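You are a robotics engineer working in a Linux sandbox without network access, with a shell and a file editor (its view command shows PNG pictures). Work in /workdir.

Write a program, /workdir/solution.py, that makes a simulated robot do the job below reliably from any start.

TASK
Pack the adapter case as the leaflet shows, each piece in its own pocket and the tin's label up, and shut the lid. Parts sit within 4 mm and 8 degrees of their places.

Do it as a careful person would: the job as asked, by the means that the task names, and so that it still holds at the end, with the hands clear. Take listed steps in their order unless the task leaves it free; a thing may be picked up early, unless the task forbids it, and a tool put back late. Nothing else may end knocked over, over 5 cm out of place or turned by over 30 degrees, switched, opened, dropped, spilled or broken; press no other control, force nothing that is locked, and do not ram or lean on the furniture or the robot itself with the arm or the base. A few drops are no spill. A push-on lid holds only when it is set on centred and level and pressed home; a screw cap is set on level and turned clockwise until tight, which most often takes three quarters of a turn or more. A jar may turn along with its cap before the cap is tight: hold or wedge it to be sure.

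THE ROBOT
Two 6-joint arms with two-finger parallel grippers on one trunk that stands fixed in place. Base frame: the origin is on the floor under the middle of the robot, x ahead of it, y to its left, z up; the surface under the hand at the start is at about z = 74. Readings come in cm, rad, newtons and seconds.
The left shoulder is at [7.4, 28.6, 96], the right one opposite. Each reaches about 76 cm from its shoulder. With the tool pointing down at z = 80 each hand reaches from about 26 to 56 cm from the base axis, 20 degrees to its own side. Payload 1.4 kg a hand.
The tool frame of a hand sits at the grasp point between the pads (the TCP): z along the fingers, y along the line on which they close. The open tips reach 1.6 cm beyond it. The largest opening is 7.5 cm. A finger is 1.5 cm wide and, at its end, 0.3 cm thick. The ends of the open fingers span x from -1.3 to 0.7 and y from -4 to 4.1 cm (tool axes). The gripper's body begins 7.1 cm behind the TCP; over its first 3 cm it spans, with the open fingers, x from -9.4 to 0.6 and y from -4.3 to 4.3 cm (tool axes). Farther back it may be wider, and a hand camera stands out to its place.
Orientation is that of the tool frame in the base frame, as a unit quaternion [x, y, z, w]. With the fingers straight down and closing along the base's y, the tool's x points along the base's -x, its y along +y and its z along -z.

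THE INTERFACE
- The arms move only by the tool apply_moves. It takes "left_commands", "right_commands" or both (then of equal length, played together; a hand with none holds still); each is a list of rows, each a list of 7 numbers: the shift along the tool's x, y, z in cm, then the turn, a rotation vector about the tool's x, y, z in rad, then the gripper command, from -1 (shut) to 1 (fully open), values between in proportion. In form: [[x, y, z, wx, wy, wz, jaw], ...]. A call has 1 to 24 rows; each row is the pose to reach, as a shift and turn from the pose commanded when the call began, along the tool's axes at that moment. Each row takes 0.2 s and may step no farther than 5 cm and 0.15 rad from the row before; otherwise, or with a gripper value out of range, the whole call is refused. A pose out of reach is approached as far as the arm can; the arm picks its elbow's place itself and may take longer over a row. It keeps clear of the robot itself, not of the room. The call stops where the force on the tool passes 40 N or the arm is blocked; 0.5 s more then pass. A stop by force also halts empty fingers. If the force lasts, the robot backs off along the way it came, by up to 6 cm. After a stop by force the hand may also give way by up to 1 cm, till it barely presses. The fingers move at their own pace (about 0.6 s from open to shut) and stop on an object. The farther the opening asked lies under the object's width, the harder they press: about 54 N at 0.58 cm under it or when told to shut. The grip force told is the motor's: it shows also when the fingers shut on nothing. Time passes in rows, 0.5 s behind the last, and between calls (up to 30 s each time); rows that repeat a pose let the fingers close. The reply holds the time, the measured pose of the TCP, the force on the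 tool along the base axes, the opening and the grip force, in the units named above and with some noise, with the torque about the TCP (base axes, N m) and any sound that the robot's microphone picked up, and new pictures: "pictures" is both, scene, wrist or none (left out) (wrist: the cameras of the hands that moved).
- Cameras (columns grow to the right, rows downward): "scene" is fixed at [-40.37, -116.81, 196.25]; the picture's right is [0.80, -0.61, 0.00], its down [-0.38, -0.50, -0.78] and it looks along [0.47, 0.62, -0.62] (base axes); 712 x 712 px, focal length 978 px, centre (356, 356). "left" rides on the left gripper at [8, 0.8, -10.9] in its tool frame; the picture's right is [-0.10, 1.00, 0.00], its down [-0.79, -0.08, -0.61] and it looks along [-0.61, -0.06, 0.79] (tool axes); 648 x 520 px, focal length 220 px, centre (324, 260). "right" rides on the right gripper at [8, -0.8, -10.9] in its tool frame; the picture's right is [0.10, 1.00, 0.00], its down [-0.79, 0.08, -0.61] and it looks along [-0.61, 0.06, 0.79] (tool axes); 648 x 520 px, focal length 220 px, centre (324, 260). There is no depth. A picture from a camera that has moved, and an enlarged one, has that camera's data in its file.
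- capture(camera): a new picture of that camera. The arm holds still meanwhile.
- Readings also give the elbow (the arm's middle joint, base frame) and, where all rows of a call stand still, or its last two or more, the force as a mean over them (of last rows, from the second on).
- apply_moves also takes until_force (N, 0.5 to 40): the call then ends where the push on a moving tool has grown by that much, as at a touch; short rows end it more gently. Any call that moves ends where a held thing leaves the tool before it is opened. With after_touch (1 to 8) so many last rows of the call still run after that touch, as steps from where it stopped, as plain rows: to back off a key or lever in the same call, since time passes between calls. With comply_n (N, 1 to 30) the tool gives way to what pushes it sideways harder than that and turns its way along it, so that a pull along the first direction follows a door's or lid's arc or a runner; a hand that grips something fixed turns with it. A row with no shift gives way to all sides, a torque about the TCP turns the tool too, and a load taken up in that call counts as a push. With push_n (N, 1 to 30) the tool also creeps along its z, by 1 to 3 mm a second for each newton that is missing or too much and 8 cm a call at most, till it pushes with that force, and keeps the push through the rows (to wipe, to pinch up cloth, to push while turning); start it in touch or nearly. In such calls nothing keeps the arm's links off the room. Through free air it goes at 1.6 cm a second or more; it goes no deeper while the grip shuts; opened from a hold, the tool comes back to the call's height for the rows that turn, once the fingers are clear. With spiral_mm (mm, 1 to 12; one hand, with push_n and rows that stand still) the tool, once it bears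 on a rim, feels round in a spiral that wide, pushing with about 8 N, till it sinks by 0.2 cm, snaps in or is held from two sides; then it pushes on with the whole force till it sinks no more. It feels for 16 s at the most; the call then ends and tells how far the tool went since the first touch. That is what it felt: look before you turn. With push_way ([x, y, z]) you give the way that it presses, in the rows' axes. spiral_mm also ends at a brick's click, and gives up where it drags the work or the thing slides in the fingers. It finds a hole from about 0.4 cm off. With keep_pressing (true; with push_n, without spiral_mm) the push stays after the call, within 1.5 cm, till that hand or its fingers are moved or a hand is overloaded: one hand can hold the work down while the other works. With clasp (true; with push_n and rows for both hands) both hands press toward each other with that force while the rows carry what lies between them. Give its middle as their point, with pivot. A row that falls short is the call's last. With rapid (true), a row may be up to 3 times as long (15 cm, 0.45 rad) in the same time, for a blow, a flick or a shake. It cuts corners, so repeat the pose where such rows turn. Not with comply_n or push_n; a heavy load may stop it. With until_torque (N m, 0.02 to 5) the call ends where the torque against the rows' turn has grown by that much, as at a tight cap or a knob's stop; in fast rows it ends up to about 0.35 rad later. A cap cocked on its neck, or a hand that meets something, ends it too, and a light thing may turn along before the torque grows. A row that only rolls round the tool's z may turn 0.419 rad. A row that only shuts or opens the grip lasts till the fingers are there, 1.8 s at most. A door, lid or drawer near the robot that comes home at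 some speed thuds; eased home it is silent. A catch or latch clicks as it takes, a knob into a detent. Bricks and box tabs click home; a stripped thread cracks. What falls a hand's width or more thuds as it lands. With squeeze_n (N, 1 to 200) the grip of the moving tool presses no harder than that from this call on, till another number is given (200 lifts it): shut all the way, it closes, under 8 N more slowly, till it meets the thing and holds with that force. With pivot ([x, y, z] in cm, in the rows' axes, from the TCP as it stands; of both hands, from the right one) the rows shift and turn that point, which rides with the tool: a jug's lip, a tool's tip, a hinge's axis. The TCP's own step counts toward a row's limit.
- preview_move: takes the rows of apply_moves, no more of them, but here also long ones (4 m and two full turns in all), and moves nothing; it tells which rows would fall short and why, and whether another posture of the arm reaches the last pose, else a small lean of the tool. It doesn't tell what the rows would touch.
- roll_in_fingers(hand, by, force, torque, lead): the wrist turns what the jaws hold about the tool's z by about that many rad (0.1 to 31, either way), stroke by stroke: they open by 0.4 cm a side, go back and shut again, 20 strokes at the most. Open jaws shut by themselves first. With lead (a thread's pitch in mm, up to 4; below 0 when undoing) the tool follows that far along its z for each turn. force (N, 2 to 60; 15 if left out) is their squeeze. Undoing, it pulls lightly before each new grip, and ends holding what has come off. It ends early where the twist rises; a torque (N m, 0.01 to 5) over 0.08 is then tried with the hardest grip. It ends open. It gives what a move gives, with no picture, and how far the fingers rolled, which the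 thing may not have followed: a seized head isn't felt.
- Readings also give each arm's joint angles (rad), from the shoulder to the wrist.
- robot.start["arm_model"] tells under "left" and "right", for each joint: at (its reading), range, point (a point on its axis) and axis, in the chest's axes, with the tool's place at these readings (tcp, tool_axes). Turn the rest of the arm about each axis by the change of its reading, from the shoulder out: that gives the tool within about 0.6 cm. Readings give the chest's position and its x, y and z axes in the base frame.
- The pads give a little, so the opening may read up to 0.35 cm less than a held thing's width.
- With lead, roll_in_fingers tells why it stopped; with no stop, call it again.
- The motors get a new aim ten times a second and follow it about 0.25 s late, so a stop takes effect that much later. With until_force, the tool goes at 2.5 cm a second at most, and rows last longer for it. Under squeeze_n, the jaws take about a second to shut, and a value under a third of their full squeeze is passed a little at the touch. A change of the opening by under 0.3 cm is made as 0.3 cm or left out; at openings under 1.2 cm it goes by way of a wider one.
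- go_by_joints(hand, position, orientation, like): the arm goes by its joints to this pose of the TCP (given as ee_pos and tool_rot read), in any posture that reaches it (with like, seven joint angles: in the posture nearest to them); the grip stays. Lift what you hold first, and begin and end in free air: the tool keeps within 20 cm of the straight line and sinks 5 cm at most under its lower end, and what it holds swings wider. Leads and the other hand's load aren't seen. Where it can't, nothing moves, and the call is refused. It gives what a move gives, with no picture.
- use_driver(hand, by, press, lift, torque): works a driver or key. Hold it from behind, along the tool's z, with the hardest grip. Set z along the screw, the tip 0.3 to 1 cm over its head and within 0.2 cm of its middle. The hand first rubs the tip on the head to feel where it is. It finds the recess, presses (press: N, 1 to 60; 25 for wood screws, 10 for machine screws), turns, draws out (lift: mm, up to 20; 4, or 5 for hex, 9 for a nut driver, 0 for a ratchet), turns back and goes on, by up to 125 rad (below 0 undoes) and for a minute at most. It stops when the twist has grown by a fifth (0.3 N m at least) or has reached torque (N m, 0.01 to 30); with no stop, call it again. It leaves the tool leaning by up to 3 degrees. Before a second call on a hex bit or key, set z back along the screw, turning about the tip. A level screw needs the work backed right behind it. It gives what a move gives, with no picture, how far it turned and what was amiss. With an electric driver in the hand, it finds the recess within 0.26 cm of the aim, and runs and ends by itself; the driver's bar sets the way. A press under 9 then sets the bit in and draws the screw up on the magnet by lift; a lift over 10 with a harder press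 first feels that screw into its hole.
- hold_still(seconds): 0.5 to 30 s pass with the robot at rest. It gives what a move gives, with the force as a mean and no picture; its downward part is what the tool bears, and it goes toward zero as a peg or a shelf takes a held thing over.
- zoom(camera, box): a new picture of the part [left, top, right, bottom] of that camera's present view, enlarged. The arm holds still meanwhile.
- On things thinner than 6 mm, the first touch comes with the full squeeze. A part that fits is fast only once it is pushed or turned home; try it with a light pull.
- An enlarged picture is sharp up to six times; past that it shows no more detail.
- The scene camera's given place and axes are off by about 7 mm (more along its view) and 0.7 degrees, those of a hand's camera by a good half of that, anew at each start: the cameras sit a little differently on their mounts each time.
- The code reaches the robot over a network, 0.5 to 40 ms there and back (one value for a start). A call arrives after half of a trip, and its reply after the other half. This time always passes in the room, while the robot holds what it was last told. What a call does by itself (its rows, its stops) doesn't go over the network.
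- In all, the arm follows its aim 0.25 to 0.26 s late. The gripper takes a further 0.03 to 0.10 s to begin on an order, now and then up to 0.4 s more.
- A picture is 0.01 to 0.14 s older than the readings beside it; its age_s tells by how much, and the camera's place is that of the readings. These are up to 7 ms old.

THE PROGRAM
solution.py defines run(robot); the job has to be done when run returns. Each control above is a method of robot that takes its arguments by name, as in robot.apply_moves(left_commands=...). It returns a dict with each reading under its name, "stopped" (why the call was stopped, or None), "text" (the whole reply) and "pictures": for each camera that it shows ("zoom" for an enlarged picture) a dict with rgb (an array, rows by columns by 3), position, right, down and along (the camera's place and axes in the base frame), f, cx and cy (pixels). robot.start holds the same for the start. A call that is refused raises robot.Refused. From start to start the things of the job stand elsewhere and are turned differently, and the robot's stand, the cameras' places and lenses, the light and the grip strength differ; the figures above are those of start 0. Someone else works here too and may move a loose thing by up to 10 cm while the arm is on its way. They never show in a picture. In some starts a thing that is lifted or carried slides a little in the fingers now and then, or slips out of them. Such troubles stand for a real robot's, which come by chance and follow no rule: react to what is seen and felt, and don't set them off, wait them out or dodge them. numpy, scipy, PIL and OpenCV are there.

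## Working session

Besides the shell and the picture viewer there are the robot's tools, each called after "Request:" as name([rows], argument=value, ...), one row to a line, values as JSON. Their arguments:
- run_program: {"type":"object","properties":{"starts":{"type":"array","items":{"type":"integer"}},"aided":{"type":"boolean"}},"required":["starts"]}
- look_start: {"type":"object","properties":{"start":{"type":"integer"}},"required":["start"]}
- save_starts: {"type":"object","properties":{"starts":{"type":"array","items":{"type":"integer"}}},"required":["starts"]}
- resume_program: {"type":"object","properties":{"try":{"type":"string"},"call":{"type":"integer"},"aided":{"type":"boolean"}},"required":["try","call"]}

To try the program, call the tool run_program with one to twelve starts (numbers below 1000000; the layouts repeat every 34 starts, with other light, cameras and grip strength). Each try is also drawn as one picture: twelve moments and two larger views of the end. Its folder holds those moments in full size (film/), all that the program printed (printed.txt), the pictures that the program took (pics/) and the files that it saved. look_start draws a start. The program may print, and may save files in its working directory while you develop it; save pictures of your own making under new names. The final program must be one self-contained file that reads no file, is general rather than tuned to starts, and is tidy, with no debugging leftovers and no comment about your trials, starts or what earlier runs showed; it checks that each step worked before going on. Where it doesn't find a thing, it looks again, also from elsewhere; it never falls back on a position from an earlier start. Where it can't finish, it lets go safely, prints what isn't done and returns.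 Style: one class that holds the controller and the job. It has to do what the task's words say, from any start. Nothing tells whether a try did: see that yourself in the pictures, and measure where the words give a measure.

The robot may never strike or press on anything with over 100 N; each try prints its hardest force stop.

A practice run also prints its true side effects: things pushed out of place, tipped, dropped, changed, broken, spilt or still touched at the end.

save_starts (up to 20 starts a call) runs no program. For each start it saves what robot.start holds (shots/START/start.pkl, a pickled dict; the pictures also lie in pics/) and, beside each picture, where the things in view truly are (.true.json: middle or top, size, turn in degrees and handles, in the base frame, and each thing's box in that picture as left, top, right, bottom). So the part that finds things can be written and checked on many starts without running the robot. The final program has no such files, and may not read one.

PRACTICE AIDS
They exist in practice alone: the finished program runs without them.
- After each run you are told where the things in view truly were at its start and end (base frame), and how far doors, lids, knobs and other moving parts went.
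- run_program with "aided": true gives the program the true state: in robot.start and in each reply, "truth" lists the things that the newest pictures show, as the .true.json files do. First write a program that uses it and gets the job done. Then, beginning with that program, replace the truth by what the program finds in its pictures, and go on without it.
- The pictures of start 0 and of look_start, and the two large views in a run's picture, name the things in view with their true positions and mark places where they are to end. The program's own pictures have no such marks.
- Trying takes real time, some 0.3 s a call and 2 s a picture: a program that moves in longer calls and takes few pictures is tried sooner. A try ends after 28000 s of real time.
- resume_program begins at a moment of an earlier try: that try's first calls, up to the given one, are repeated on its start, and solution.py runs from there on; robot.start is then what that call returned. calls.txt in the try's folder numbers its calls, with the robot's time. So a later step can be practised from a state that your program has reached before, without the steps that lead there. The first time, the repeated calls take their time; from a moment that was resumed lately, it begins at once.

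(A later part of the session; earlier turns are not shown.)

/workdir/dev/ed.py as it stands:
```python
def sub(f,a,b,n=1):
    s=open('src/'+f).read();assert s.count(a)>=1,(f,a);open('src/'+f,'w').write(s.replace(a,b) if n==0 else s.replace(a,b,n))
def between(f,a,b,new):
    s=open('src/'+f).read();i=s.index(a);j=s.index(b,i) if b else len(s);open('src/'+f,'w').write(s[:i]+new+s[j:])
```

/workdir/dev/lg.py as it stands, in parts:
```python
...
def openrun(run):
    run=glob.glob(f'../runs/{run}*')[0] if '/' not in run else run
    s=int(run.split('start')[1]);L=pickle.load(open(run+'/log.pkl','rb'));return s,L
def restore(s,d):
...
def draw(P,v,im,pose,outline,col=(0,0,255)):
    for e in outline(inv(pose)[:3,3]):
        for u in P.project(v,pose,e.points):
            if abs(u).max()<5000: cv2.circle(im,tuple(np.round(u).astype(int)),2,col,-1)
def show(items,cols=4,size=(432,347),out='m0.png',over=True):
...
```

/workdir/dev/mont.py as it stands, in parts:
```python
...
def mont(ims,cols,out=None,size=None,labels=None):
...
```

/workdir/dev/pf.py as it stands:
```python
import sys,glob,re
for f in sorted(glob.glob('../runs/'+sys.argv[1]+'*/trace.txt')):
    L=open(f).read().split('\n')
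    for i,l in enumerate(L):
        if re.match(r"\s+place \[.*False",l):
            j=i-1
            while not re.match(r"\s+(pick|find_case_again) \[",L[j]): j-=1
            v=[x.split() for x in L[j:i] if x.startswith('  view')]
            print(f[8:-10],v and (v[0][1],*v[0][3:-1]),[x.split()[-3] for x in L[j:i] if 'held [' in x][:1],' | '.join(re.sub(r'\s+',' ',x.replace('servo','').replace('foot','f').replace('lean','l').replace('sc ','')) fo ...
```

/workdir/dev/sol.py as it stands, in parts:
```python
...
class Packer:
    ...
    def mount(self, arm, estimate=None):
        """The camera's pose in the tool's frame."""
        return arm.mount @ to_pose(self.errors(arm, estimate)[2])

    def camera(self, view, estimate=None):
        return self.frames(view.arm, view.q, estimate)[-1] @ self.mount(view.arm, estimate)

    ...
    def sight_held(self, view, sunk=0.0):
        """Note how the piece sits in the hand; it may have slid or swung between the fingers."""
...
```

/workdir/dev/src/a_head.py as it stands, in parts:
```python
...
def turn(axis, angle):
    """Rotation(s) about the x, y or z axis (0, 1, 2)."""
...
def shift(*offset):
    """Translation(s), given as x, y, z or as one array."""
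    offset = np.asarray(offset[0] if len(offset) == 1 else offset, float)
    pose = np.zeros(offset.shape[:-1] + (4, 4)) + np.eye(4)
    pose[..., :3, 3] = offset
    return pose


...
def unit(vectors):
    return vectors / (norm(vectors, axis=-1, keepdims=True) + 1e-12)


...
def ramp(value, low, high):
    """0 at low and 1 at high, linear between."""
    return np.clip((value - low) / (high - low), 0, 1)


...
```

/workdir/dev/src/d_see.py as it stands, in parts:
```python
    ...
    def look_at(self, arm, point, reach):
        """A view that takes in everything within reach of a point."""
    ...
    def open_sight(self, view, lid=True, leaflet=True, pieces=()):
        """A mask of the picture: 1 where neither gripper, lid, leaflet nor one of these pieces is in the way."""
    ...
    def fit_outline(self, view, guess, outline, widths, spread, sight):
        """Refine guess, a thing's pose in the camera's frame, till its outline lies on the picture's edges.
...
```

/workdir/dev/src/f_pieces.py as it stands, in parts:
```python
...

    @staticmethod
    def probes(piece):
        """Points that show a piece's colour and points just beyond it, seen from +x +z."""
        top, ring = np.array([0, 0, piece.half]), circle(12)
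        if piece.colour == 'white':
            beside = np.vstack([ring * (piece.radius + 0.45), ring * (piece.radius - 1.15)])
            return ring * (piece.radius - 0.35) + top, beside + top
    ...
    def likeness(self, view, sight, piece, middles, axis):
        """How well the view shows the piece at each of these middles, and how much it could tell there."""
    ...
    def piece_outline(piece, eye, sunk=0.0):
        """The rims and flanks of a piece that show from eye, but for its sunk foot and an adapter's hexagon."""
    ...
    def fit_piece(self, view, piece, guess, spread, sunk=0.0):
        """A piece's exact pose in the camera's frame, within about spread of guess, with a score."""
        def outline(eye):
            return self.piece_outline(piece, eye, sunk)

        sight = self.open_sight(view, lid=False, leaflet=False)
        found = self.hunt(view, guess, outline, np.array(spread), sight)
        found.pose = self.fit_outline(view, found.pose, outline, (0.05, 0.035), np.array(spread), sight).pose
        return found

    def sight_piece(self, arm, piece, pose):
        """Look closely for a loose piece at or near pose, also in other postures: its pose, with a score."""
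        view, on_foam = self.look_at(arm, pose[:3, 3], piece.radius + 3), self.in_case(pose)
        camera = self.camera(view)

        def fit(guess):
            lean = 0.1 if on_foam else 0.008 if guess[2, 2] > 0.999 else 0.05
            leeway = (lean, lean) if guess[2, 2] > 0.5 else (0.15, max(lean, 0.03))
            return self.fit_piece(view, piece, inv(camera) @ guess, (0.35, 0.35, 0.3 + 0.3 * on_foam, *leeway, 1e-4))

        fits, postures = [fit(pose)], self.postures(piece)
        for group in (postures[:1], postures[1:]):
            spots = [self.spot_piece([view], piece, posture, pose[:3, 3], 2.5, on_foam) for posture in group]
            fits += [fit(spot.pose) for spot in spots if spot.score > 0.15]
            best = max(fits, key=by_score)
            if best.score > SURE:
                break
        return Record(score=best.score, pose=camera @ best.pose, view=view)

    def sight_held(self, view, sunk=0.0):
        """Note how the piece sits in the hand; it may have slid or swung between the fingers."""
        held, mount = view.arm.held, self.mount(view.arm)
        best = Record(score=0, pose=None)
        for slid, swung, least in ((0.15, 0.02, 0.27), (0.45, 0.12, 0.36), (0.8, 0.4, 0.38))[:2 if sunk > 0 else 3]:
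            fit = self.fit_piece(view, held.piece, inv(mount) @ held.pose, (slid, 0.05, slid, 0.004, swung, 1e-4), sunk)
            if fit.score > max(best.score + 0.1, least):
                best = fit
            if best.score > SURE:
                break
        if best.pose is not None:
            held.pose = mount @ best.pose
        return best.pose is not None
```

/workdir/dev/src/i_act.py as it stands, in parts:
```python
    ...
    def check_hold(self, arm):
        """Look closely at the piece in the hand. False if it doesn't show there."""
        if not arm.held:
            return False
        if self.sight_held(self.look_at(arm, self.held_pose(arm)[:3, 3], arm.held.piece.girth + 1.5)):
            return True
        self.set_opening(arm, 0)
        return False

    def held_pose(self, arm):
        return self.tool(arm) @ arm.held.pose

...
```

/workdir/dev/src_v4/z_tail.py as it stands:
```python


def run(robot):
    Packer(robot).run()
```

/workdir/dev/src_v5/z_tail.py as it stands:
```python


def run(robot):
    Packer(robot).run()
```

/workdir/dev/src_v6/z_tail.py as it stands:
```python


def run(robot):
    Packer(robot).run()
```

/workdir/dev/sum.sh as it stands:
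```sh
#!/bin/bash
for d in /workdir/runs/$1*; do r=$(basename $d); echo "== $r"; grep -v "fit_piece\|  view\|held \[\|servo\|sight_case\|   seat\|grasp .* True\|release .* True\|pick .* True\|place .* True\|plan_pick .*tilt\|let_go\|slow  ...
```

```bash
cd /workdir/dev; grep peak ../runs/036*/trace.txt | cut -c9-; ./sum.sh 036_start228 90 | grep -v "sight_lid\|plan_lid\|swing_lid .* True\|heard: click" | cut -c1-95; python pf.py 036_start228 | cut -c1-700
```

```text
036_start210/trace.txt:peak MB 265 cpu 116.654656
036_start211/trace.txt:peak MB 302 cpu 124.439546
036_start212/trace.txt:peak MB 308 cpu 127.958907
036_start216/trace.txt:peak MB 263 cpu 165.400261
036_start220/trace.txt:peak MB 264 cpu 129.225198
036_start227/trace.txt:peak MB 265 cpu 122.148428
036_start228/trace.txt:peak MB 340 cpu 570.411656
036_start231/trace.txt:peak MB 260 cpu 117.897524
== 036_start228
survey [] True 133.7s
place ['left'] False 231.0s
find_case_again ['left'] True 8.5s
!! 812.7 apply_moves stopped in row 8 (left hand): the held thing left the tool; the commanded 
engage ['left'] False 4.1s
place ['left'] False 4.1s
pick_out ['second adapter'] ('0.45', ([43. , 15. , 75.2]), '0.01') 2.7s
search ['second adapter'] True 7.5s
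pick ['second adapter'] False 15.4s
find_case_again ['left'] True 13.4s
pick_out ['second adapter'] ('0.34', ([43.5, 15.2, 74.2]), '0.02') 17.3s
pick_out ['second adapter'] ('0.54', ([43.2, 15.1, 74.9]), '-0.01') 3.6s
search ['second adapter'] True 36.0s
pick ['second adapter'] False 16.3s
find_case_again ['left'] True 10.2s
pick_out ['second adapter'] ('0.34', ([43.5, 15.2, 74.1]), '0.02') 16.2s
pick_out ['second adapter'] ('0.51', ([43.2, 15. , 74.8]), '-0.01') 4.0s
search ['second adapter'] True 31.7s
pick ['second adapter'] False 15.1s
find_case_again ['left'] True 10.7s
pick_out ['second adapter'] ('0.33', ([43.5, 15.2, 74.1]), '0.02') 15.0s
pick_out ['second adapter'] ('0.48', ([43.2, 14.9, 74.7]), '-0.01') 4.3s
search ['second adapter'] True 32.8s
pick ['second adapter'] False 16.1s
find_case_again ['left'] True 12.1s
pick_out ['second adapter'] ('0.33', ([43.5, 15.2, 74.1]), '0.02') 18.2s
pick_out ['second adapter'] ('0.51', ([43.2, 14.9, 74.8]), '-0.01') 4.4s
search ['second adapter'] True 36.4s
pick ['second adapter'] False 14.9s
find_case_again ['left'] True 11.6s
pick_out ['second adapter'] ('0.32', ([43.5, 15.1, 74.1]), '0.01') 17.7s
pick_out ['second adapter'] ('0.49', ([43.1, 15. , 74.9]), '-0.01') 4.2s
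search ['second adapter'] True 35.2s
pick ['second adapter'] False 12.2s
find_case_again ['left'] True 11.3s
pick_out ['second adapter'] ('0.33', ([43.6, 15.2, 74. ]), '0.04') 16.7s
pick_out ['second adapter'] ('0.49', ([43.2, 15. , 74.8]), '-0.01') 4.5s
search ['second adapter'] True 31.2s
pick ['second adapter'] False 13.0s
find_case_again ['left'] True 9.1s
pick_out ['second adapter'] ('0.34', ([43.5, 15.1, 74.2]), '0.01') 16.3s
pick_out ['second adapter'] ('0.48', ([43.2, 15. , 74.9]), '-0.01') 4.6s
search ['second adapter'] True 31.6s
pick ['second adapter'] False 10.7s
find_case_again ['left'] True 12.0s
pick_out ['second adapter'] ('0.32', ([43.5, 15.2, 74. ]), '0.02') 16.0s
pick_out ['second adapter'] ('0.48', ([43.2, 15. , 74.9]), '-0.01') 4.5s
search ['second adapter'] True 32.6s
pick ['second adapter'] False 10.7s
find_case_again ['left'] True 10.0s
pick_out ['second adapter'] ('0.32', ([43.6, 15.2, 74. ]), '0.03') 16.4s
pick_out ['second adapter'] ('0.51', ([43.1, 14.9, 74.8]), '-0.01') 3.8s
search ['second adapter'] True 32.7s
pick ['second adapter'] False 15.2s
find_case_again ['left'] True 10.8s
pick_out ['second adapter'] ('0.33', ([43.6, 15.1, 74. ]), '0.03') 10.6s
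pick_out ['second adapter'] ('0.48', ([43.2, 14.9, 74.8]), '-0.01') 6.3s
search ['second adapter'] True 27.5s
pick ['second adapter'] False 11.5s
find_case_again ['left'] True 9.1s
pick_out ['second adapter'] ('0.32', ([43.5, 15.1, 74.1]), '0.01') 16.9s
pick_out ['second adapter'] ('0.49', ([43.2, 15. , 74.9]), '-0.01') 3.7s
search ['second adapter'] True 32.3s
pick ['second adapter'] False 12.0s
find_case_again ['left'] True 10.2s
pick_out ['second adapter'] ('0.32', ([43.6, 15.1, 74. ]), '0.03') 15.3s
pick_out ['second adapter'] ('0.50', ([43.2, 14.9, 74.9]), '-0.01') 4.1s
search ['second adapter'] True 31.0s
pick ['second adapter'] False 14.0s
find_case_again ['left'] True 9.8s
pick_out ['second adapter'] ('0.32', ([43.6, 15.1, 74.1]), '0.02') 10.8s
pick_out ['second adapter'] ('0.52', ([43.2, 15. , 74.9]), '-0.01') 4.8s
search ['second adapter'] True 27.0s
pick ['second adapter'] False 16.0s
find_case_again ['left'] True 11.6s
pick_out ['second adapter'] ('0.30', ([43.1, 15. , 75.1]), '0.01') 16.6s
pick_out ['second adapter'] ('0.50', ([43.2, 15. , 74.8]), '-0.01') 4.4s
search ['second adapter'] True 33.5s
pick ['second adapter'] False 13.2s
find_case_again ['left'] True 10.5s
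pick_out ['second adapter'] ('0.30', ([43.1, 15. , 75.1]), '0.01') 6.0s
pick_out ['second adapter'] ('0.52', ([43.2, 15. , 74.9]), '-0.01') 3.7s
search ['second adapter'] True 22.7s
pick ['second adapter'] False 15.8s
find_case_again ['left'] True 11.3s
pick_out ['second adapter'] ('0.32', ([43.5, 15.1, 74.1]), '0.01') 5.8s
pick_out ['second adapter'] ('0.55', ([43.2, 15. , 74.8]), '-0.01') 4.7s
search ['second adapter'] True 21.4s
pick ['second adapter'] False 15.0s
find_case_again ['left'] True 11.0s
036_start228 ('75', 'yellow', 'sleeve', 'left') ['-54.2']  [ 0.23 -0.11] f 5.07 l 0.4 0.64 |  [-0.16 0.24] f 2.99 l 0.2 0.62 |  [-0.08 -0.09] f 2.85 l 0.2 0.66 |  [ 0.19 -0.08] f 2.10 l 0.4 0.66 |  [0.14 0.05] f 2.05 l 1.3 0.64 |  [-0.34 -0.01] f 2.79 l 1.9 0.64 |  [ 0.11 -0.13] f 2.84 l 0.3 0.69 |  [-0.12 -0.05] f 2.82 l 0.3 0.64 |  [0.19 0. ] f 2.15 l 0.5 0.65 |  [ 0.1 -0. ] f 2.17 l 0.6 0.65 |  [-0.25 0.06] f 2.86 l 0.7 0.67 |  [-0.1 -0.08] f 3.03 l 0.6 0.70 |  [ 0.02 -0. ] f 2.22 l 0.5 0.67 |  [-0.26 -0. ] f 2.79 l 0.4 0.62 |  [ 0.11 -0.07] f 3.04 l 0.3 0.68 |  [-0.21 -0.02] f 2.65 l 0.3 0.64 |  [0.14 0.03] f 2.07 l 0.9 0.64 |  [ 0.15 -0.08] f 2.11 l 0.5 0.66
036_start228 [] []  !! 812.7 apply_moves stopped in row 8 (left hand): the held thing left the tool; the commanded pose is now the measured one ['heard: thud, thud', 'stopped in row 8 (left hand): the held thing left the tool; the commanded pose is now the measured one'] |  engage ['left'] False 4.1s
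```

```bash
cd /workdir/dev; awk '/812.7/ {f=1} f' ../runs/036_start228/trace.txt | grep -v "fit_piece" | sed 's/array//g; s/np.float64//g; s/  */ /g' | cut -c1-110 | head -42; python - <<'EOF'
from lg import *
s,L=openrun('036_start228')
ks=[k for k,d in enumerate(L) if d['time']>812][:9];print(ks)
print([ (t['centre'],t.get('turn'),t.get('tilt')) for t in L[ks[3]]['truth'] if 'brass' in t['name']])
show([('036_start228',ks[:9])],cols=3,size=(560,449))
EOF
```

```text
 !! 812.7 apply_moves stopped in row 8 (left hand): the held thing left the tool; the commanded pose is now th
 engage ['left'] False 4.1s
 place ['left'] False 4.1s
 view 144 wide second adapter left 816.1
 view 145 pick second adapter left 816.1
 pick_out ['second adapter'] ('0.45', ([43. , 15. , 75.2]), '0.01') 2.7s
 search ['second adapter'] True 7.5s
 plan_pick ['second adapter'] ('left', 'tilt 16', ([42.4, 13.1, 76.2])) 0.0s
 view 146 pick second adapter left 826.1
 sight_piece ['left', 'second adapter'] ('0.30', ([42.9, 15.2, 75.2]), '0.01') 3.7s
 pick ['second adapter'] False 15.4s
 view 147 wide None left 839.0
 find_case_again ['left'] True 13.4s
 view 148 wide second adapter left 841.7
 view 149 pick second adapter left 841.7
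 sight_piece ['left', 'second adapter'] ('0.34', ([43.5, 15.2, 74.2]), '0.02') 5.2s
 view 150 pick second adapter left 841.7
 sight_piece ['left', 'second adapter'] ('0.18', ([54.7, 27.3, 77.7]), '0.02') 5.4s
 view 151 pick second adapter left 841.7
 sight_piece ['left', 'second adapter'] ('0.29', ([53.6, 25.5, 79.3]), '0.73') 5.4s
 pick_out ['second adapter'] ('0.34', ([43.5, 15.2, 74.2]), '0.02') 17.3s
 view 152 wide second adapter left 854.3
 view 153 pick second adapter left 854.3
 pick_out ['second adapter'] ('0.54', ([43.2, 15.1, 74.9]), '-0.01') 3.6s
 search ['second adapter'] True 36.0s
 plan_pick ['second adapter'] ('left', 'tilt 15', ([42.5, 13.2, 76. ])) 0.0s
 view 154 pick second adapter left 864.9
 sight_piece ['left', 'second adapter'] ('0.31', ([42.9, 15.1, 75.1]), '-0.04') 3.3s
 pick ['second adapter'] False 16.3s
 view 155 wide None left 877.5
 find_case_again ['left'] True 10.2s
 view 156 wide second adapter left 880.0
 view 157 pick second adapter left 880.0
 sight_piece ['left', 'second adapter'] ('0.34', ([43.5, 15.2, 74.1]), '0.02') 4.3s
 view 158 pick second adapter left 880.0
 sight_piece ['left', 'second adapter'] ('0.33', ([53.9, 25.8, 78.9]), '0.72') 5.1s
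 view 159 pick second adapter left 880.0
 sight_piece ['left', 'second adapter'] ('0.23', ([54.4, 27.6, 77.5]), '-0.05') 5.7s
 pick_out ['second adapter'] ('0.34', ([43.5, 15.2, 74.1]), '0.02') 16.2s
 view 160 wide second adapter left 892.7
 view 161 pick second adapter left 892.7
 pick_out ['second adapter'] ('0.51', ([43.2, 15. , 74.8]), '-0.01') 4.0s
[144, 145, 146, 147, 148, 149, 150, 151, 152]
[([43.1, 14.4, 74.9], None, 90), ([64.3, 22.4, 76.9], None, 0)]
```

View /workdir/dev/m0.png

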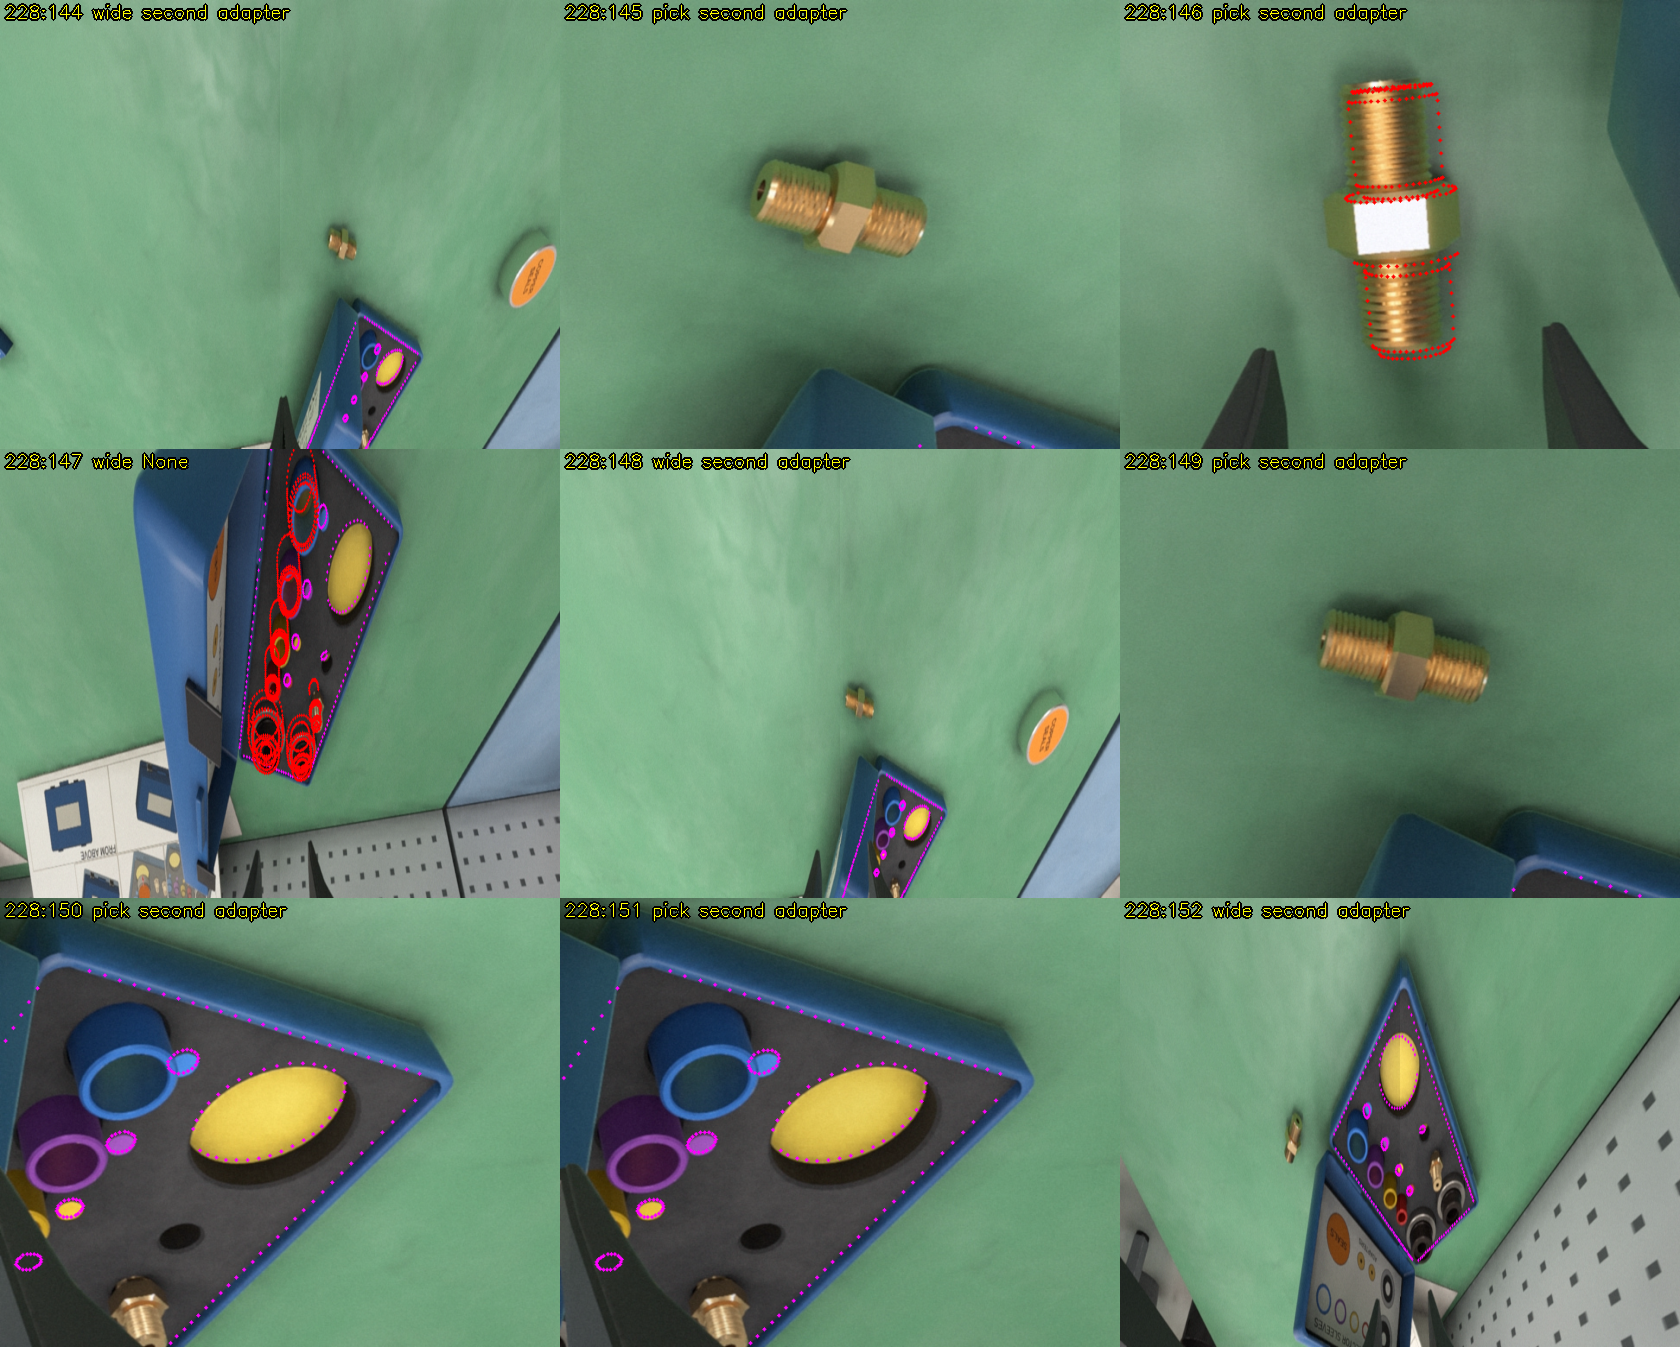

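```bash
cd /workdir/dev; python - <<'EOF'
from ed import *
sub('f_pieces.py',"""        found.pose = self.fit_outline(view, found.pose, outline, (0.05, 0.035), np.array(spread), sight).pose
""","""        found.pose = self.fit_outline(view, found.pose, outline, (0.05, 0.035), np.array(spread), sight).pose
        if piece.colour == 'brass':  # from the side, its threaded flanks mirror the mat and hardly show
            found.score *= 1 + 0.4 * ramp(abs(unit(inv(found.pose)[:3, 3])[2]), 0.5, 0.25)
""")
EOF
./build.sh hook_log.py; cat > w6.py <<'EOF'
from lg import *
s,L=openrun('036_start228')
ks=[k for k,d in enumerate(L) if d['time']>812 and d['tag']=='pick' and d['pieces'][9].pose is not None][:30:5]
ims=[];lab=[]
for k in ks+[145,149,150,151,158,159]:
    P,v,p=restore(s,L[k]);P.look_at=lambda *a:v
    pose=p.pose
    if pose is None:
        cam=P.camera(v);ray=cam[:3,:3]@np.r_[(np.array([324,260])-v.centre)/v.f,1];z=74.95+2.3*(k not in(145,149));pose=shift(cam[:3,3]+ray*(z-cam[2,3])/ray[2])@turn(1,np.pi/2)
    seen=P.sight_piece(v.arm,p,pose);im=v.raw[...,::-1].copy()
    draw(P,v,im,inv(P.camera(v))@seen.pose,lambda e:P.piece_outline(p,e));ims.append(im)
    col=P.likeness(v,P.open_sight(v,lid=False),p,seen.pose[None,:3,3],seen.pose[:3,2])[0][0]
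    lab.append('%d %.2f col %.2f %s'%(k,seen.score,col,seen.pose[:3,3].round(1)))
mont(ims,4,'m0.png',(400,321),lab)
EOF
python w6.py
```

```text
1816 ../solution.py
```

View /workdir/dev/m0.png

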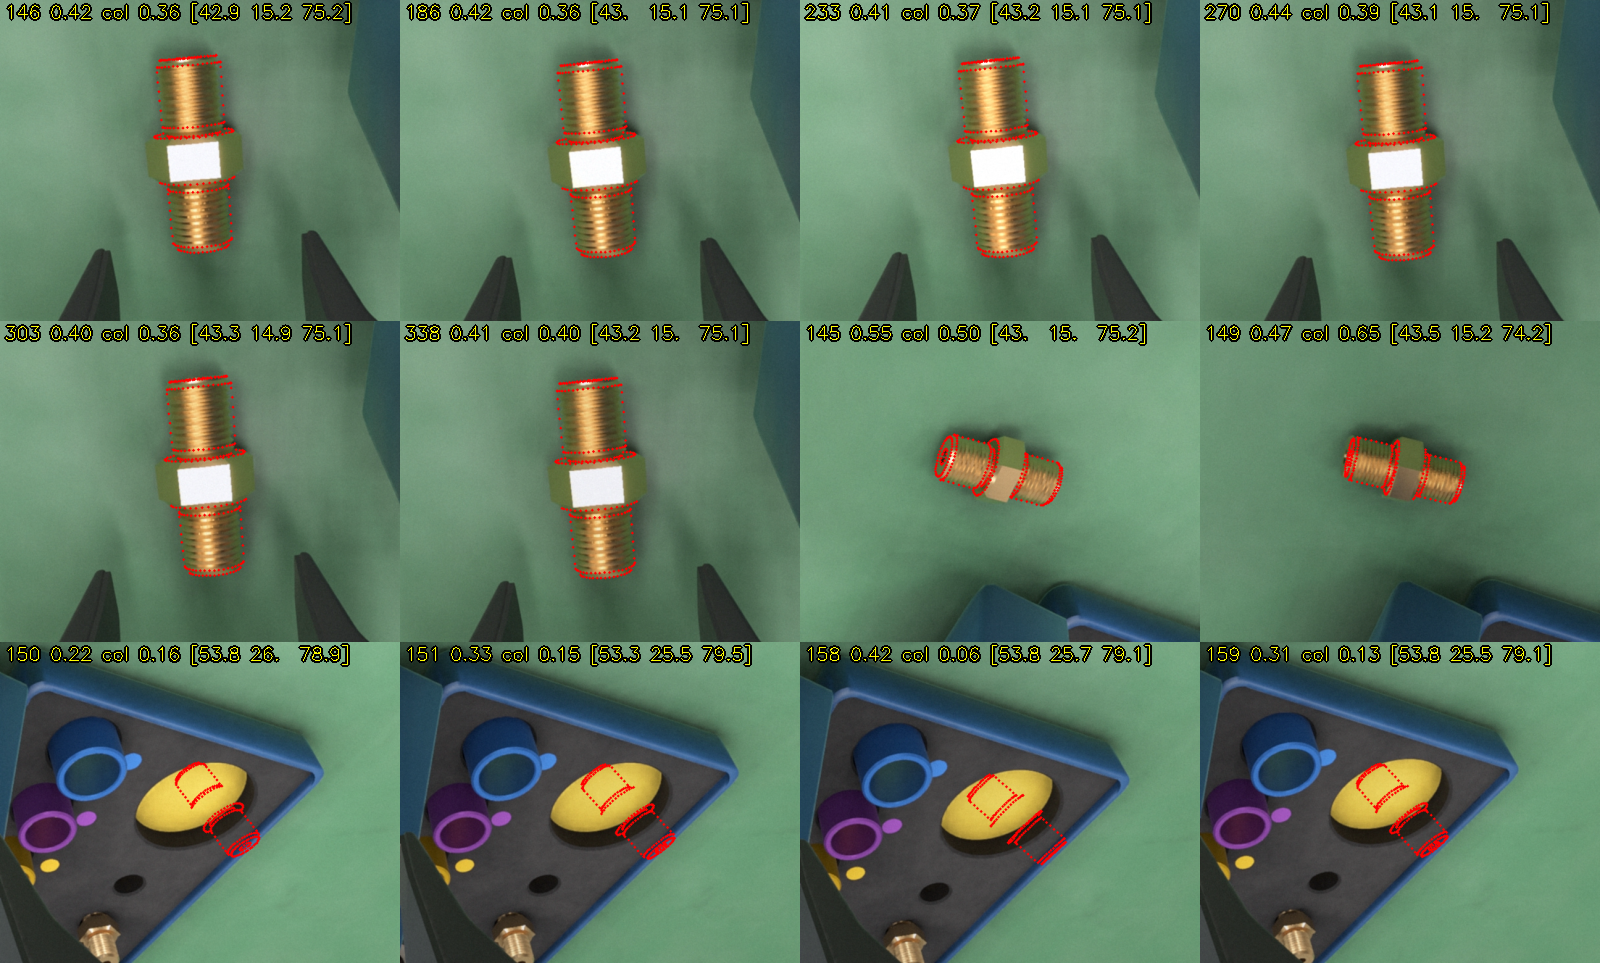

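```bash
cd /workdir/dev; ls hook*; for r in 210 211 212 216 220 227 231; do ./sum.sh 036_start$r 60 | grep -v "sight_lid\|plan_lid\|swing_lid .* True\|heard: click\|find_case_again .* True\|peak\|inspect .* True\|shut_lid .* True\|set_down .* True\|search .* True" | cut -c1-70 | tr '\n' ';'; echo; done
```

```text
hook_c2.py
hook_collect.py
hook_drop.py
hook_j.py
hook_log.py
hook_press.py
hook_pv.py
hook_sync.py
hook_w.py
== 036_start210;survey [] True 98.2s;place ['right'] False 167.6s;
== 036_start211;survey [] True 161.2s;place ['right'] False 71.4s;
== 036_start212;pick_out ['small hub'] ('0.67', ([63.6, 19.9, 75.8]), '1.00') 11.1s;survey [] True 139.2s;plan_pick ['small hub'] None 0.0s;plan_rest ['left'] ('tilt 44', ([54. , 32. , 75.9]), 'up 1.00') 0.4s;fetch_from_behind_lid ['small hub'] True 104.1s;
== 036_start216;survey [] True 109.0s;!! 87.8 apply_moves stopped in row 3 (left hand): the held thing left ;sight_over_pocket ['left'] None 0.0s;place ['left'] False 24.7s;TRUTH moved large drive hub [32.6 21.8 76.1] [41.9 19. 76.1] 0;pick ['large hub'] False 10.6s;pick_out ['large hub'] ('0.65', ([41.1, 18.3, 76.1]), '1.00') 4.3s;plan_pick ['blue sleeve'] None 0.1s;plan_rest ['right'] ('tilt 0', ([26. , 4. , 75.6]), 'up 1.00') 0.3s;fetch_from_behind_lid ['blue sleeve'] True 103.1s;place ['right'] False 283.7s;check_hold ['right'] False 4.3s;sight_over_pocket ['right'] None 6.2s;place ['right'] False 101.3s;plan_rest ['right'] ('tilt 59', ([ 50. , -12. , 76.1]), 'up 1.00') 0.1;check_hold ['right'] False 4.6s;set_down ['right'] False 11.2s;place ['right'] False 11.2s;plan_rest ['right'] ('tilt 59', ([ 50. , -12. , 76.1]), 'up 1.00') 0.2;check_hold ['right'] False 4.4s;set_down ['right'] False 8.9s;place ['right'] False 8.9s;plan_rest ['right'] ('tilt 59', ([ 50. , -12.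 , 76.1]), 'up 1.00') 0.2;check_hold ['right'] False 4.0s;set_down ['right'] False 8.7s;place ['right'] False 8.7s;plan_rest ['right'] ('tilt 59', ([ 50. , -12. , 76.1]), 'up 1.00') 0.2;check_hold ['right'] False 3.5s;set_down ['right'] False 7.6s;place ['right'] False 7.6s;plan_rest ['right'] ('tilt 59', ([ 50. , -12. , 76.1]), 'up 1.00') 0.2;check_hold ['right'] False 4.3s;set_down ['right'] False 9.9s;place ['right'] False 9.9s;plan_rest ['right'] ('tilt 59', ([ 50. , -12. , 76.1]), 'up 1.00') 0.2;check_hold ['right'] False 3.8s;set_down ['right'] False 8.7s;place ['right'] False 8.7s;plan_rest ['right'] ('tilt 59', ([ 50. , -12. , 76.1]), 'up 1.00') 0.2;
== 036_start220;survey [] True 107.1s;plan_pick ['yellow sleeve'] None 0.1s;plan_rest ['right'] ('tilt 43', ([ 54. , -12. , 75.6]), 'up 1.00') 0.4;fetch_from_behind_lid ['yellow sleeve'] True 95.3s;plan_pick ['second adapter'] None 0.0s;fetch_from_behind_lid ['second adapter'] False 0.0s;plan_drag ['second adapter'] ((1.7600479051145588), ([-3.51303172, 2.1;TRUTH moved adapter case [49.1 8.3 75.3] [47.7 9. 75.3] 0;TRUTH moved large pilot ring [56.4 6.9 76.1] [54.9 7.4 76.1] 0;TRUTH moved large drive hub [56.3 6.9 77.1] [54.8 7.4 77.1] 0;TRUTH moved small pilot ring [55. 13.4 76.1] [53.7 13.9 76.1] 0;TRUTH moved small drive hub [54.9 13.4 76.9] [53.6 14. 76.9] 0;TRUTH moved red injector sleeve [51. 5.1 76.4] [49.5 5.7 76.4] 0;TRUTH moved purple injector sleeve [44.6 3.7 76.4] [43.1 4.5 76.4] 0;TRUTH moved blue injector sleeve [41.1 3. 76.4] [39.6 3.9 76.4] 0;TRUTH moved yellow injector sleeve [48. 4.4 76.4] [46.5 5.1 76.4] 0;drag_case ['second adapter'] True 40.9s;plan_rest ['left'] ('tilt 57', ([ 54. , -12. , 76.1]), 'up 1.00') 0.3s;
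== 036_start227;survey [] True 103.2s;plan_pick ['large hub'] None 0.1s;plan_rest ['left'] ('tilt 14', ([34. , 28. , 76.1]), 'up 1.00') 0.4s;fetch_from_behind_lid ['large hub'] True 78.2s;
== 036_start231;survey [] True 107.3s;plan_pick ['large hub'] None 0.0s;plan_rest ['left'] ('tilt 40', ([54. , 16. , 76.1]), 'up 1.00') 0.2s;fetch_from_behind_lid ['large hub'] True 103.7s;TRUTH moved blue injector sleeve [ 53. -36. 75.6] [ 54.5 -43.9 75.6] 0;pick ['blue sleeve'] False 12.0s;pick_out ['blue sleeve'] ('0.80', ([ 54.4, -45.5, 75.6]), '1.00') 3.8s;
```

```bash
cd /workdir/dev; grep -n "adapter" ../runs/036_start216/trace.txt | grep -A3 "view .* check_hold\|view .* place" | grep -v "^--" | sed 's/  */ /g; s/fit_piece \[.[a-z]* adapter.\]//; s/ [0-9.]*s$//' | cut -d: -f2- | tail -75 | tr '\n' ';' | cut -c1-1700; cat > w7.py <<'EOF'
from lg import *
s,L=openrun('036_start216')
ks=[k for k,d in enumerate(L) if d['held'] and 'adapter' in d['held'][0] and d['tag']!='wide']
ks=[k for k in ks if L[k]['tag']=='check_hold']
ims=[];lab=[]
for k in ks[:12]:
    P,v,p=restore(s,L[k]);sc=[];f=P.fit_piece
    def g(*a): r=f(*a);sc.append(round(float(r.score),2));return r
    P.fit_piece=g;ok=P.sight_held(v);im=v.raw[...,::-1].copy();p=v.arm.held.piece
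    draw(P,v,im,inv(P.mount(v.arm))@v.arm.held.pose,lambda e:P.piece_outline(p,e));ims.append(im);lab.append('%d %s %s'%(k,ok,sc))
mont(ims,6,'m0.png',(300,241),lab)
EOF
python w7.py
```

```text
  0.39; view 124 place first adapter right 748.0;  0.24;  0.33;  0.34; view 125 check_hold first adapter right 748.0;  0.18;  0.31;  0.31; view 127 check_hold first adapter right 759.0;  0.24;  0.36;  0.28; view 129 check_hold first adapter right 768.3;  0.27;  0.29;  0.28; view 131 check_hold first adapter right 777.2;  0.27;  0.28;  0.28; view 133 check_hold first adapter right 786.4;  0.26;  0.25;  0.25; view 135 check_hold first adapter right 795.4;  0.26;  0.30;  0.29; view 137 check_hold first adapter right 803.8;  0.27;  0.28;  0.30; view 139 check_hold first adapter right 812.2;  0.27;  0.28;  0.32; view 143 check_hold first adapter left 844.7;  0.39;  0.40;  0.39; view 144 place first adapter left 848.1;  0.52; view 145 place first adapter left 855.1;  0.55; view 146 place first adapter left 860.8;  0.54; view 147 place first adapter left 866.6;  0.55; view 148 place first adapter left 872.2;  0.55; view 149 place first adapter left 878.1;  0.52; view 150 place first adapter left 883.7;  0.53; view 151 place first adapter left 889.5;  0.53; view 152 place first adapter left 895.2;  0.44;  0.45; view 153 release first adapter left 898.4; view 156 check_hold second adapter left 913.3;  0.38;  0.38;  0.37; view 157 place second adapter left 922.4;  0.59; view 158 place second adapter left 929.3;  0.61; view 159 place second adapter left 934.9;  0.56; view 160 place second adapter left 940.8;  0.50; view 161 release second adapter left 943.7;  0.53;
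```

View /workdir/dev/m0.png

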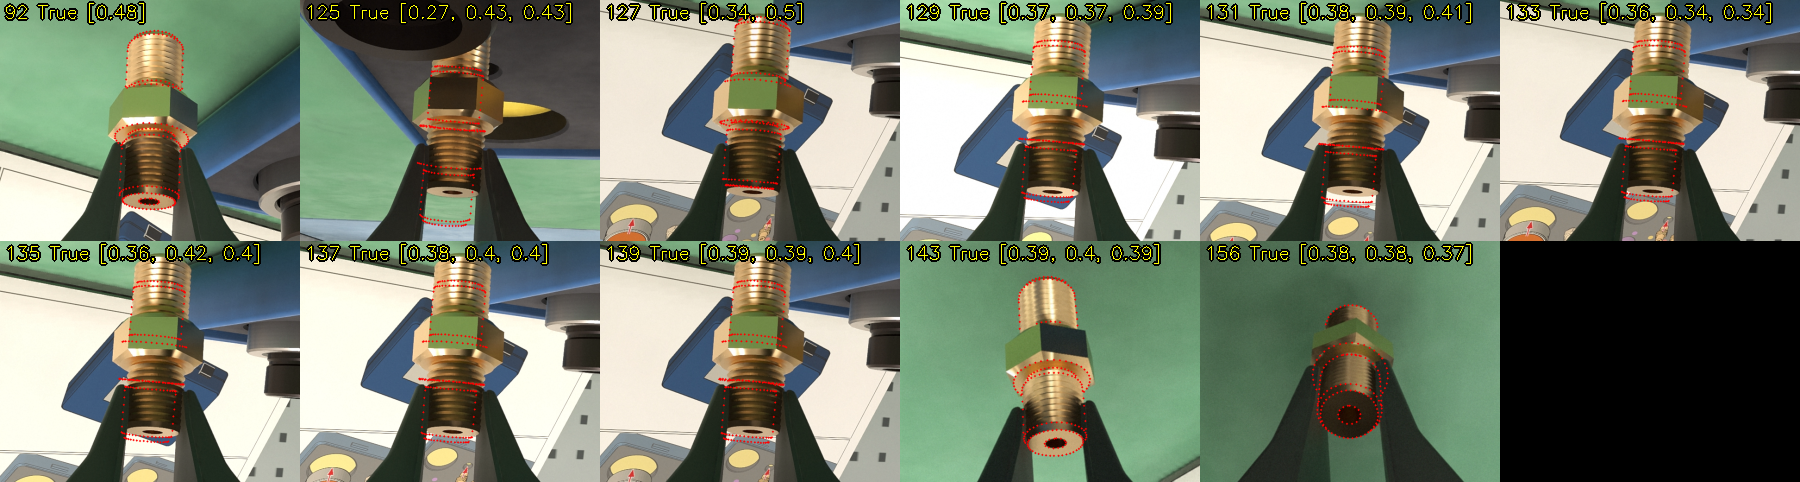

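```bash
cd /workdir/dev; python - <<'EOF'
from ed import *
sub('f_pieces.py',"""        if piece.colour == 'brass':  # from the side, its threaded flanks mirror the mat and hardly show
            found.score *= 1 + 0.4 * ramp(abs(unit(inv(found.pose)[:3, 3])[2]), 0.5, 0.25)
""","")
sub('f_pieces.py','''    def sight_piece(self, arm, piece, pose):''','''    @staticmethod
    def clarity(piece, pose):
        """How well a piece can show at this pose in the camera's frame: an adapter's flanks mirror the mat."""
        return 1 - 0.28 * (piece.colour == 'brass') * ramp(abs(unit(inv(pose)[:3, 3])[2]), 0.5, 0.25)

    def sight_piece(self, arm, piece, pose):''')
sub('f_pieces.py',"""            return self.fit_piece(view, piece, inv(camera) @ guess, (0.35, 0.35, 0.3 + 0.3 * on_foam, *leeway, 1e-4))
""","""            found = self.fit_piece(view, piece, inv(camera) @ guess, (0.35, 0.35, 0.3 + 0.3 * on_foam, *leeway, 1e-4))
            found.score /= self.clarity(piece, inv(camera) @ guess)
            return found
""")
between('f_pieces.py',"        best = Record(score=0, pose=None)\n        for slid, swung","            if fit.score > max(best.score + 0.1, least):",
"""        best, guess = Record(score=0, pose=None), inv(mount) @ held.pose
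        rounds = (0.15, 0.02, 0.27 * self.clarity(held.piece, guess)), (0.45, 0.12, 0.36), (0.8, 0.4, 0.38)
        for slid, swung, least in rounds[:2 if sunk > 0 else 3]:
            fit = self.fit_piece(view, held.piece, guess, (slid, 0.05, slid, 0.004, swung, 1e-4), sunk)
""")
sub('i_act.py',"""        if self.sight_held(self.look_at(arm, self.held_pose(arm)[:3, 3], arm.held.piece.girth + 1.5)):""",
"""        if self.sight_held(self.look_at(arm, self.held_pose(arm)[:3, 3], arm.held.piece.section.max() + 1.5)):""")
EOF
awk 'length>120' src/*.py; ./build.sh hook_log.py; sed -n '/def sight_held/,$p' src/f_pieces.py; cat hook_drop.py | head -40
```

```text
1822 ../solution.py
    def sight_held(self, view, sunk=0.0):
        """Note how the piece sits in the hand; it may have slid or swung between the fingers."""
        held, mount = view.arm.held, self.mount(view.arm)
        best, guess = Record(score=0, pose=None), inv(mount) @ held.pose
        rounds = (0.15, 0.02, 0.27 * self.clarity(held.piece, guess)), (0.45, 0.12, 0.36), (0.8, 0.4, 0.38)
        for slid, swung, least in rounds[:2 if sunk > 0 else 3]:
            fit = self.fit_piece(view, held.piece, guess, (slid, 0.05, slid, 0.004, swung, 1e-4), sunk)
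            if fit.score > max(best.score + 0.1, least):
                best = fit
            if best.score > SURE:
                break
        if best.pose is not None:
            held.pose = mount @ best.pose
        return best.pose is not None

    def do_job(self):
        self.survey()
        by={p.name:p for p in self.pieces};place=type(self).place;todo={'large hub':'bench','red sleeve':'foam','first adapter':'foam','second adapter':'bench','tin':'foam'}
        def dropping(who,arm):
            p=arm.held.piece;how=todo.pop(p.name,None)
            if not how: return place(who,arm)
            if how=='foam':
                m,t=self.at_pocket(arm,p,inv(arm.held.pose)[None],True);self.engage(arm,shift(self.case()[:3,:2]@([-4,2] if p.name=='tin' else [4,-4] if 'sleeve' in p.name else [3,3])+[0,0,4.5])@t[0])
            else: self.rise(arm,1.5)
            self.glide(arm,self.tool(arm)@turn(0,0.5 if how=='foam' else 0.85 if 'hub' in p.name else 0.6))
            p.last_seen,arm.held=self.tool(arm)[:3,3],None
            self.set_opening(arm,7.5);self.log('DROPPED',p.name);return False
        type(self).place=dropping
        for n in ('large ring','large hub','red sleeve','first adapter','second adapter','tin'):
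            if not self.pack(by[n]): self.let_go()
        return False
```

```bash
cd /workdir/dev; ls; cat build.sh; wc -l src/*.py; ls /workdir/runs | tail -5
```

```text
G.pkl
a.txt
b.txt
b1.py
build.sh
cal.pkl
e1.py
e2.py
ed.py
err.pkl
f1.py
f2.py
fit0.pkl
g1.py
hook_c2.py
hook_collect.py
hook_drop.py
hook_j.py
hook_log.py
hook_press.py
hook_pv.py
hook_sync.py
hook_w.py
j1.py
j2.py
k1.py
kin.py
l1.py
l2.py
l3.py
l4.py
l5.py
l6.py
l7.py
lay.py
lay2.py
leaf.pkl
lg.py
lids.pkl
lids2.pkl
lids3.pkl
m0.png
m1.png
mem.py
mont.py
o1.py
off.py
p1.py
p2.py
p3.py
pf.py
q1.py
q2.py
q3.py
q4.py
q4a.txt
q4b.txt
r1.py
r2.py
r3.py
r4.py
r5.py
r6.py
r7.py
s1.py
s10.py
s11.py
s12.py
s2.py
s3.py
s4.py
s5.py
s6.py
s7.py
s8.py
s9.py
sol.py
sol_old.py
sol_v1.py
src
src_v1
src_v2
src_v3
src_v4
src_v5
src_v6
sum.sh
t1.py
t2.py
t3.py
t4.py
t5.py
t6.py
t7.py
t8.py
tr.sh
u1.py
v0.py
w1.py
w2.py
w2_0.txt
w2_1.txt
w2_2.txt
w2_3.txt
w3.py
w4.py
w5.py
w5_0.pkl
w5_1.pkl
w6.py
w7.py
#!/bin/bash
# build.sh [hook ...]: with hooks the dev logger runs
cd /workdir/dev
if [ -n "$1" ]; then cat src/[a-y]_*.py "$@" src/z_tail.py | sed 's/Packer(robot).run()/Packer(robot).dev_run()/' > ../solution.py
else cat src/[a-y]_*.py src/z_tail.py > ../solution.py; fi
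cp ../solution.py sol.py
python -c "import sol" && wc -l ../solution.py
  295 src/a_head.py
   99 src/b_init.py
  186 src/c_move.py
  152 src/d_see.py
  125 src/e_case.py
  163 src/f_pieces.py
  133 src/g_survey.py
  156 src/h_plan.py
  357 src/i_act.py
   73 src/j_job.py
    4 src/z_tail.py
 1743 total
036_start216
036_start220
036_start227
036_start228
036_start231
```

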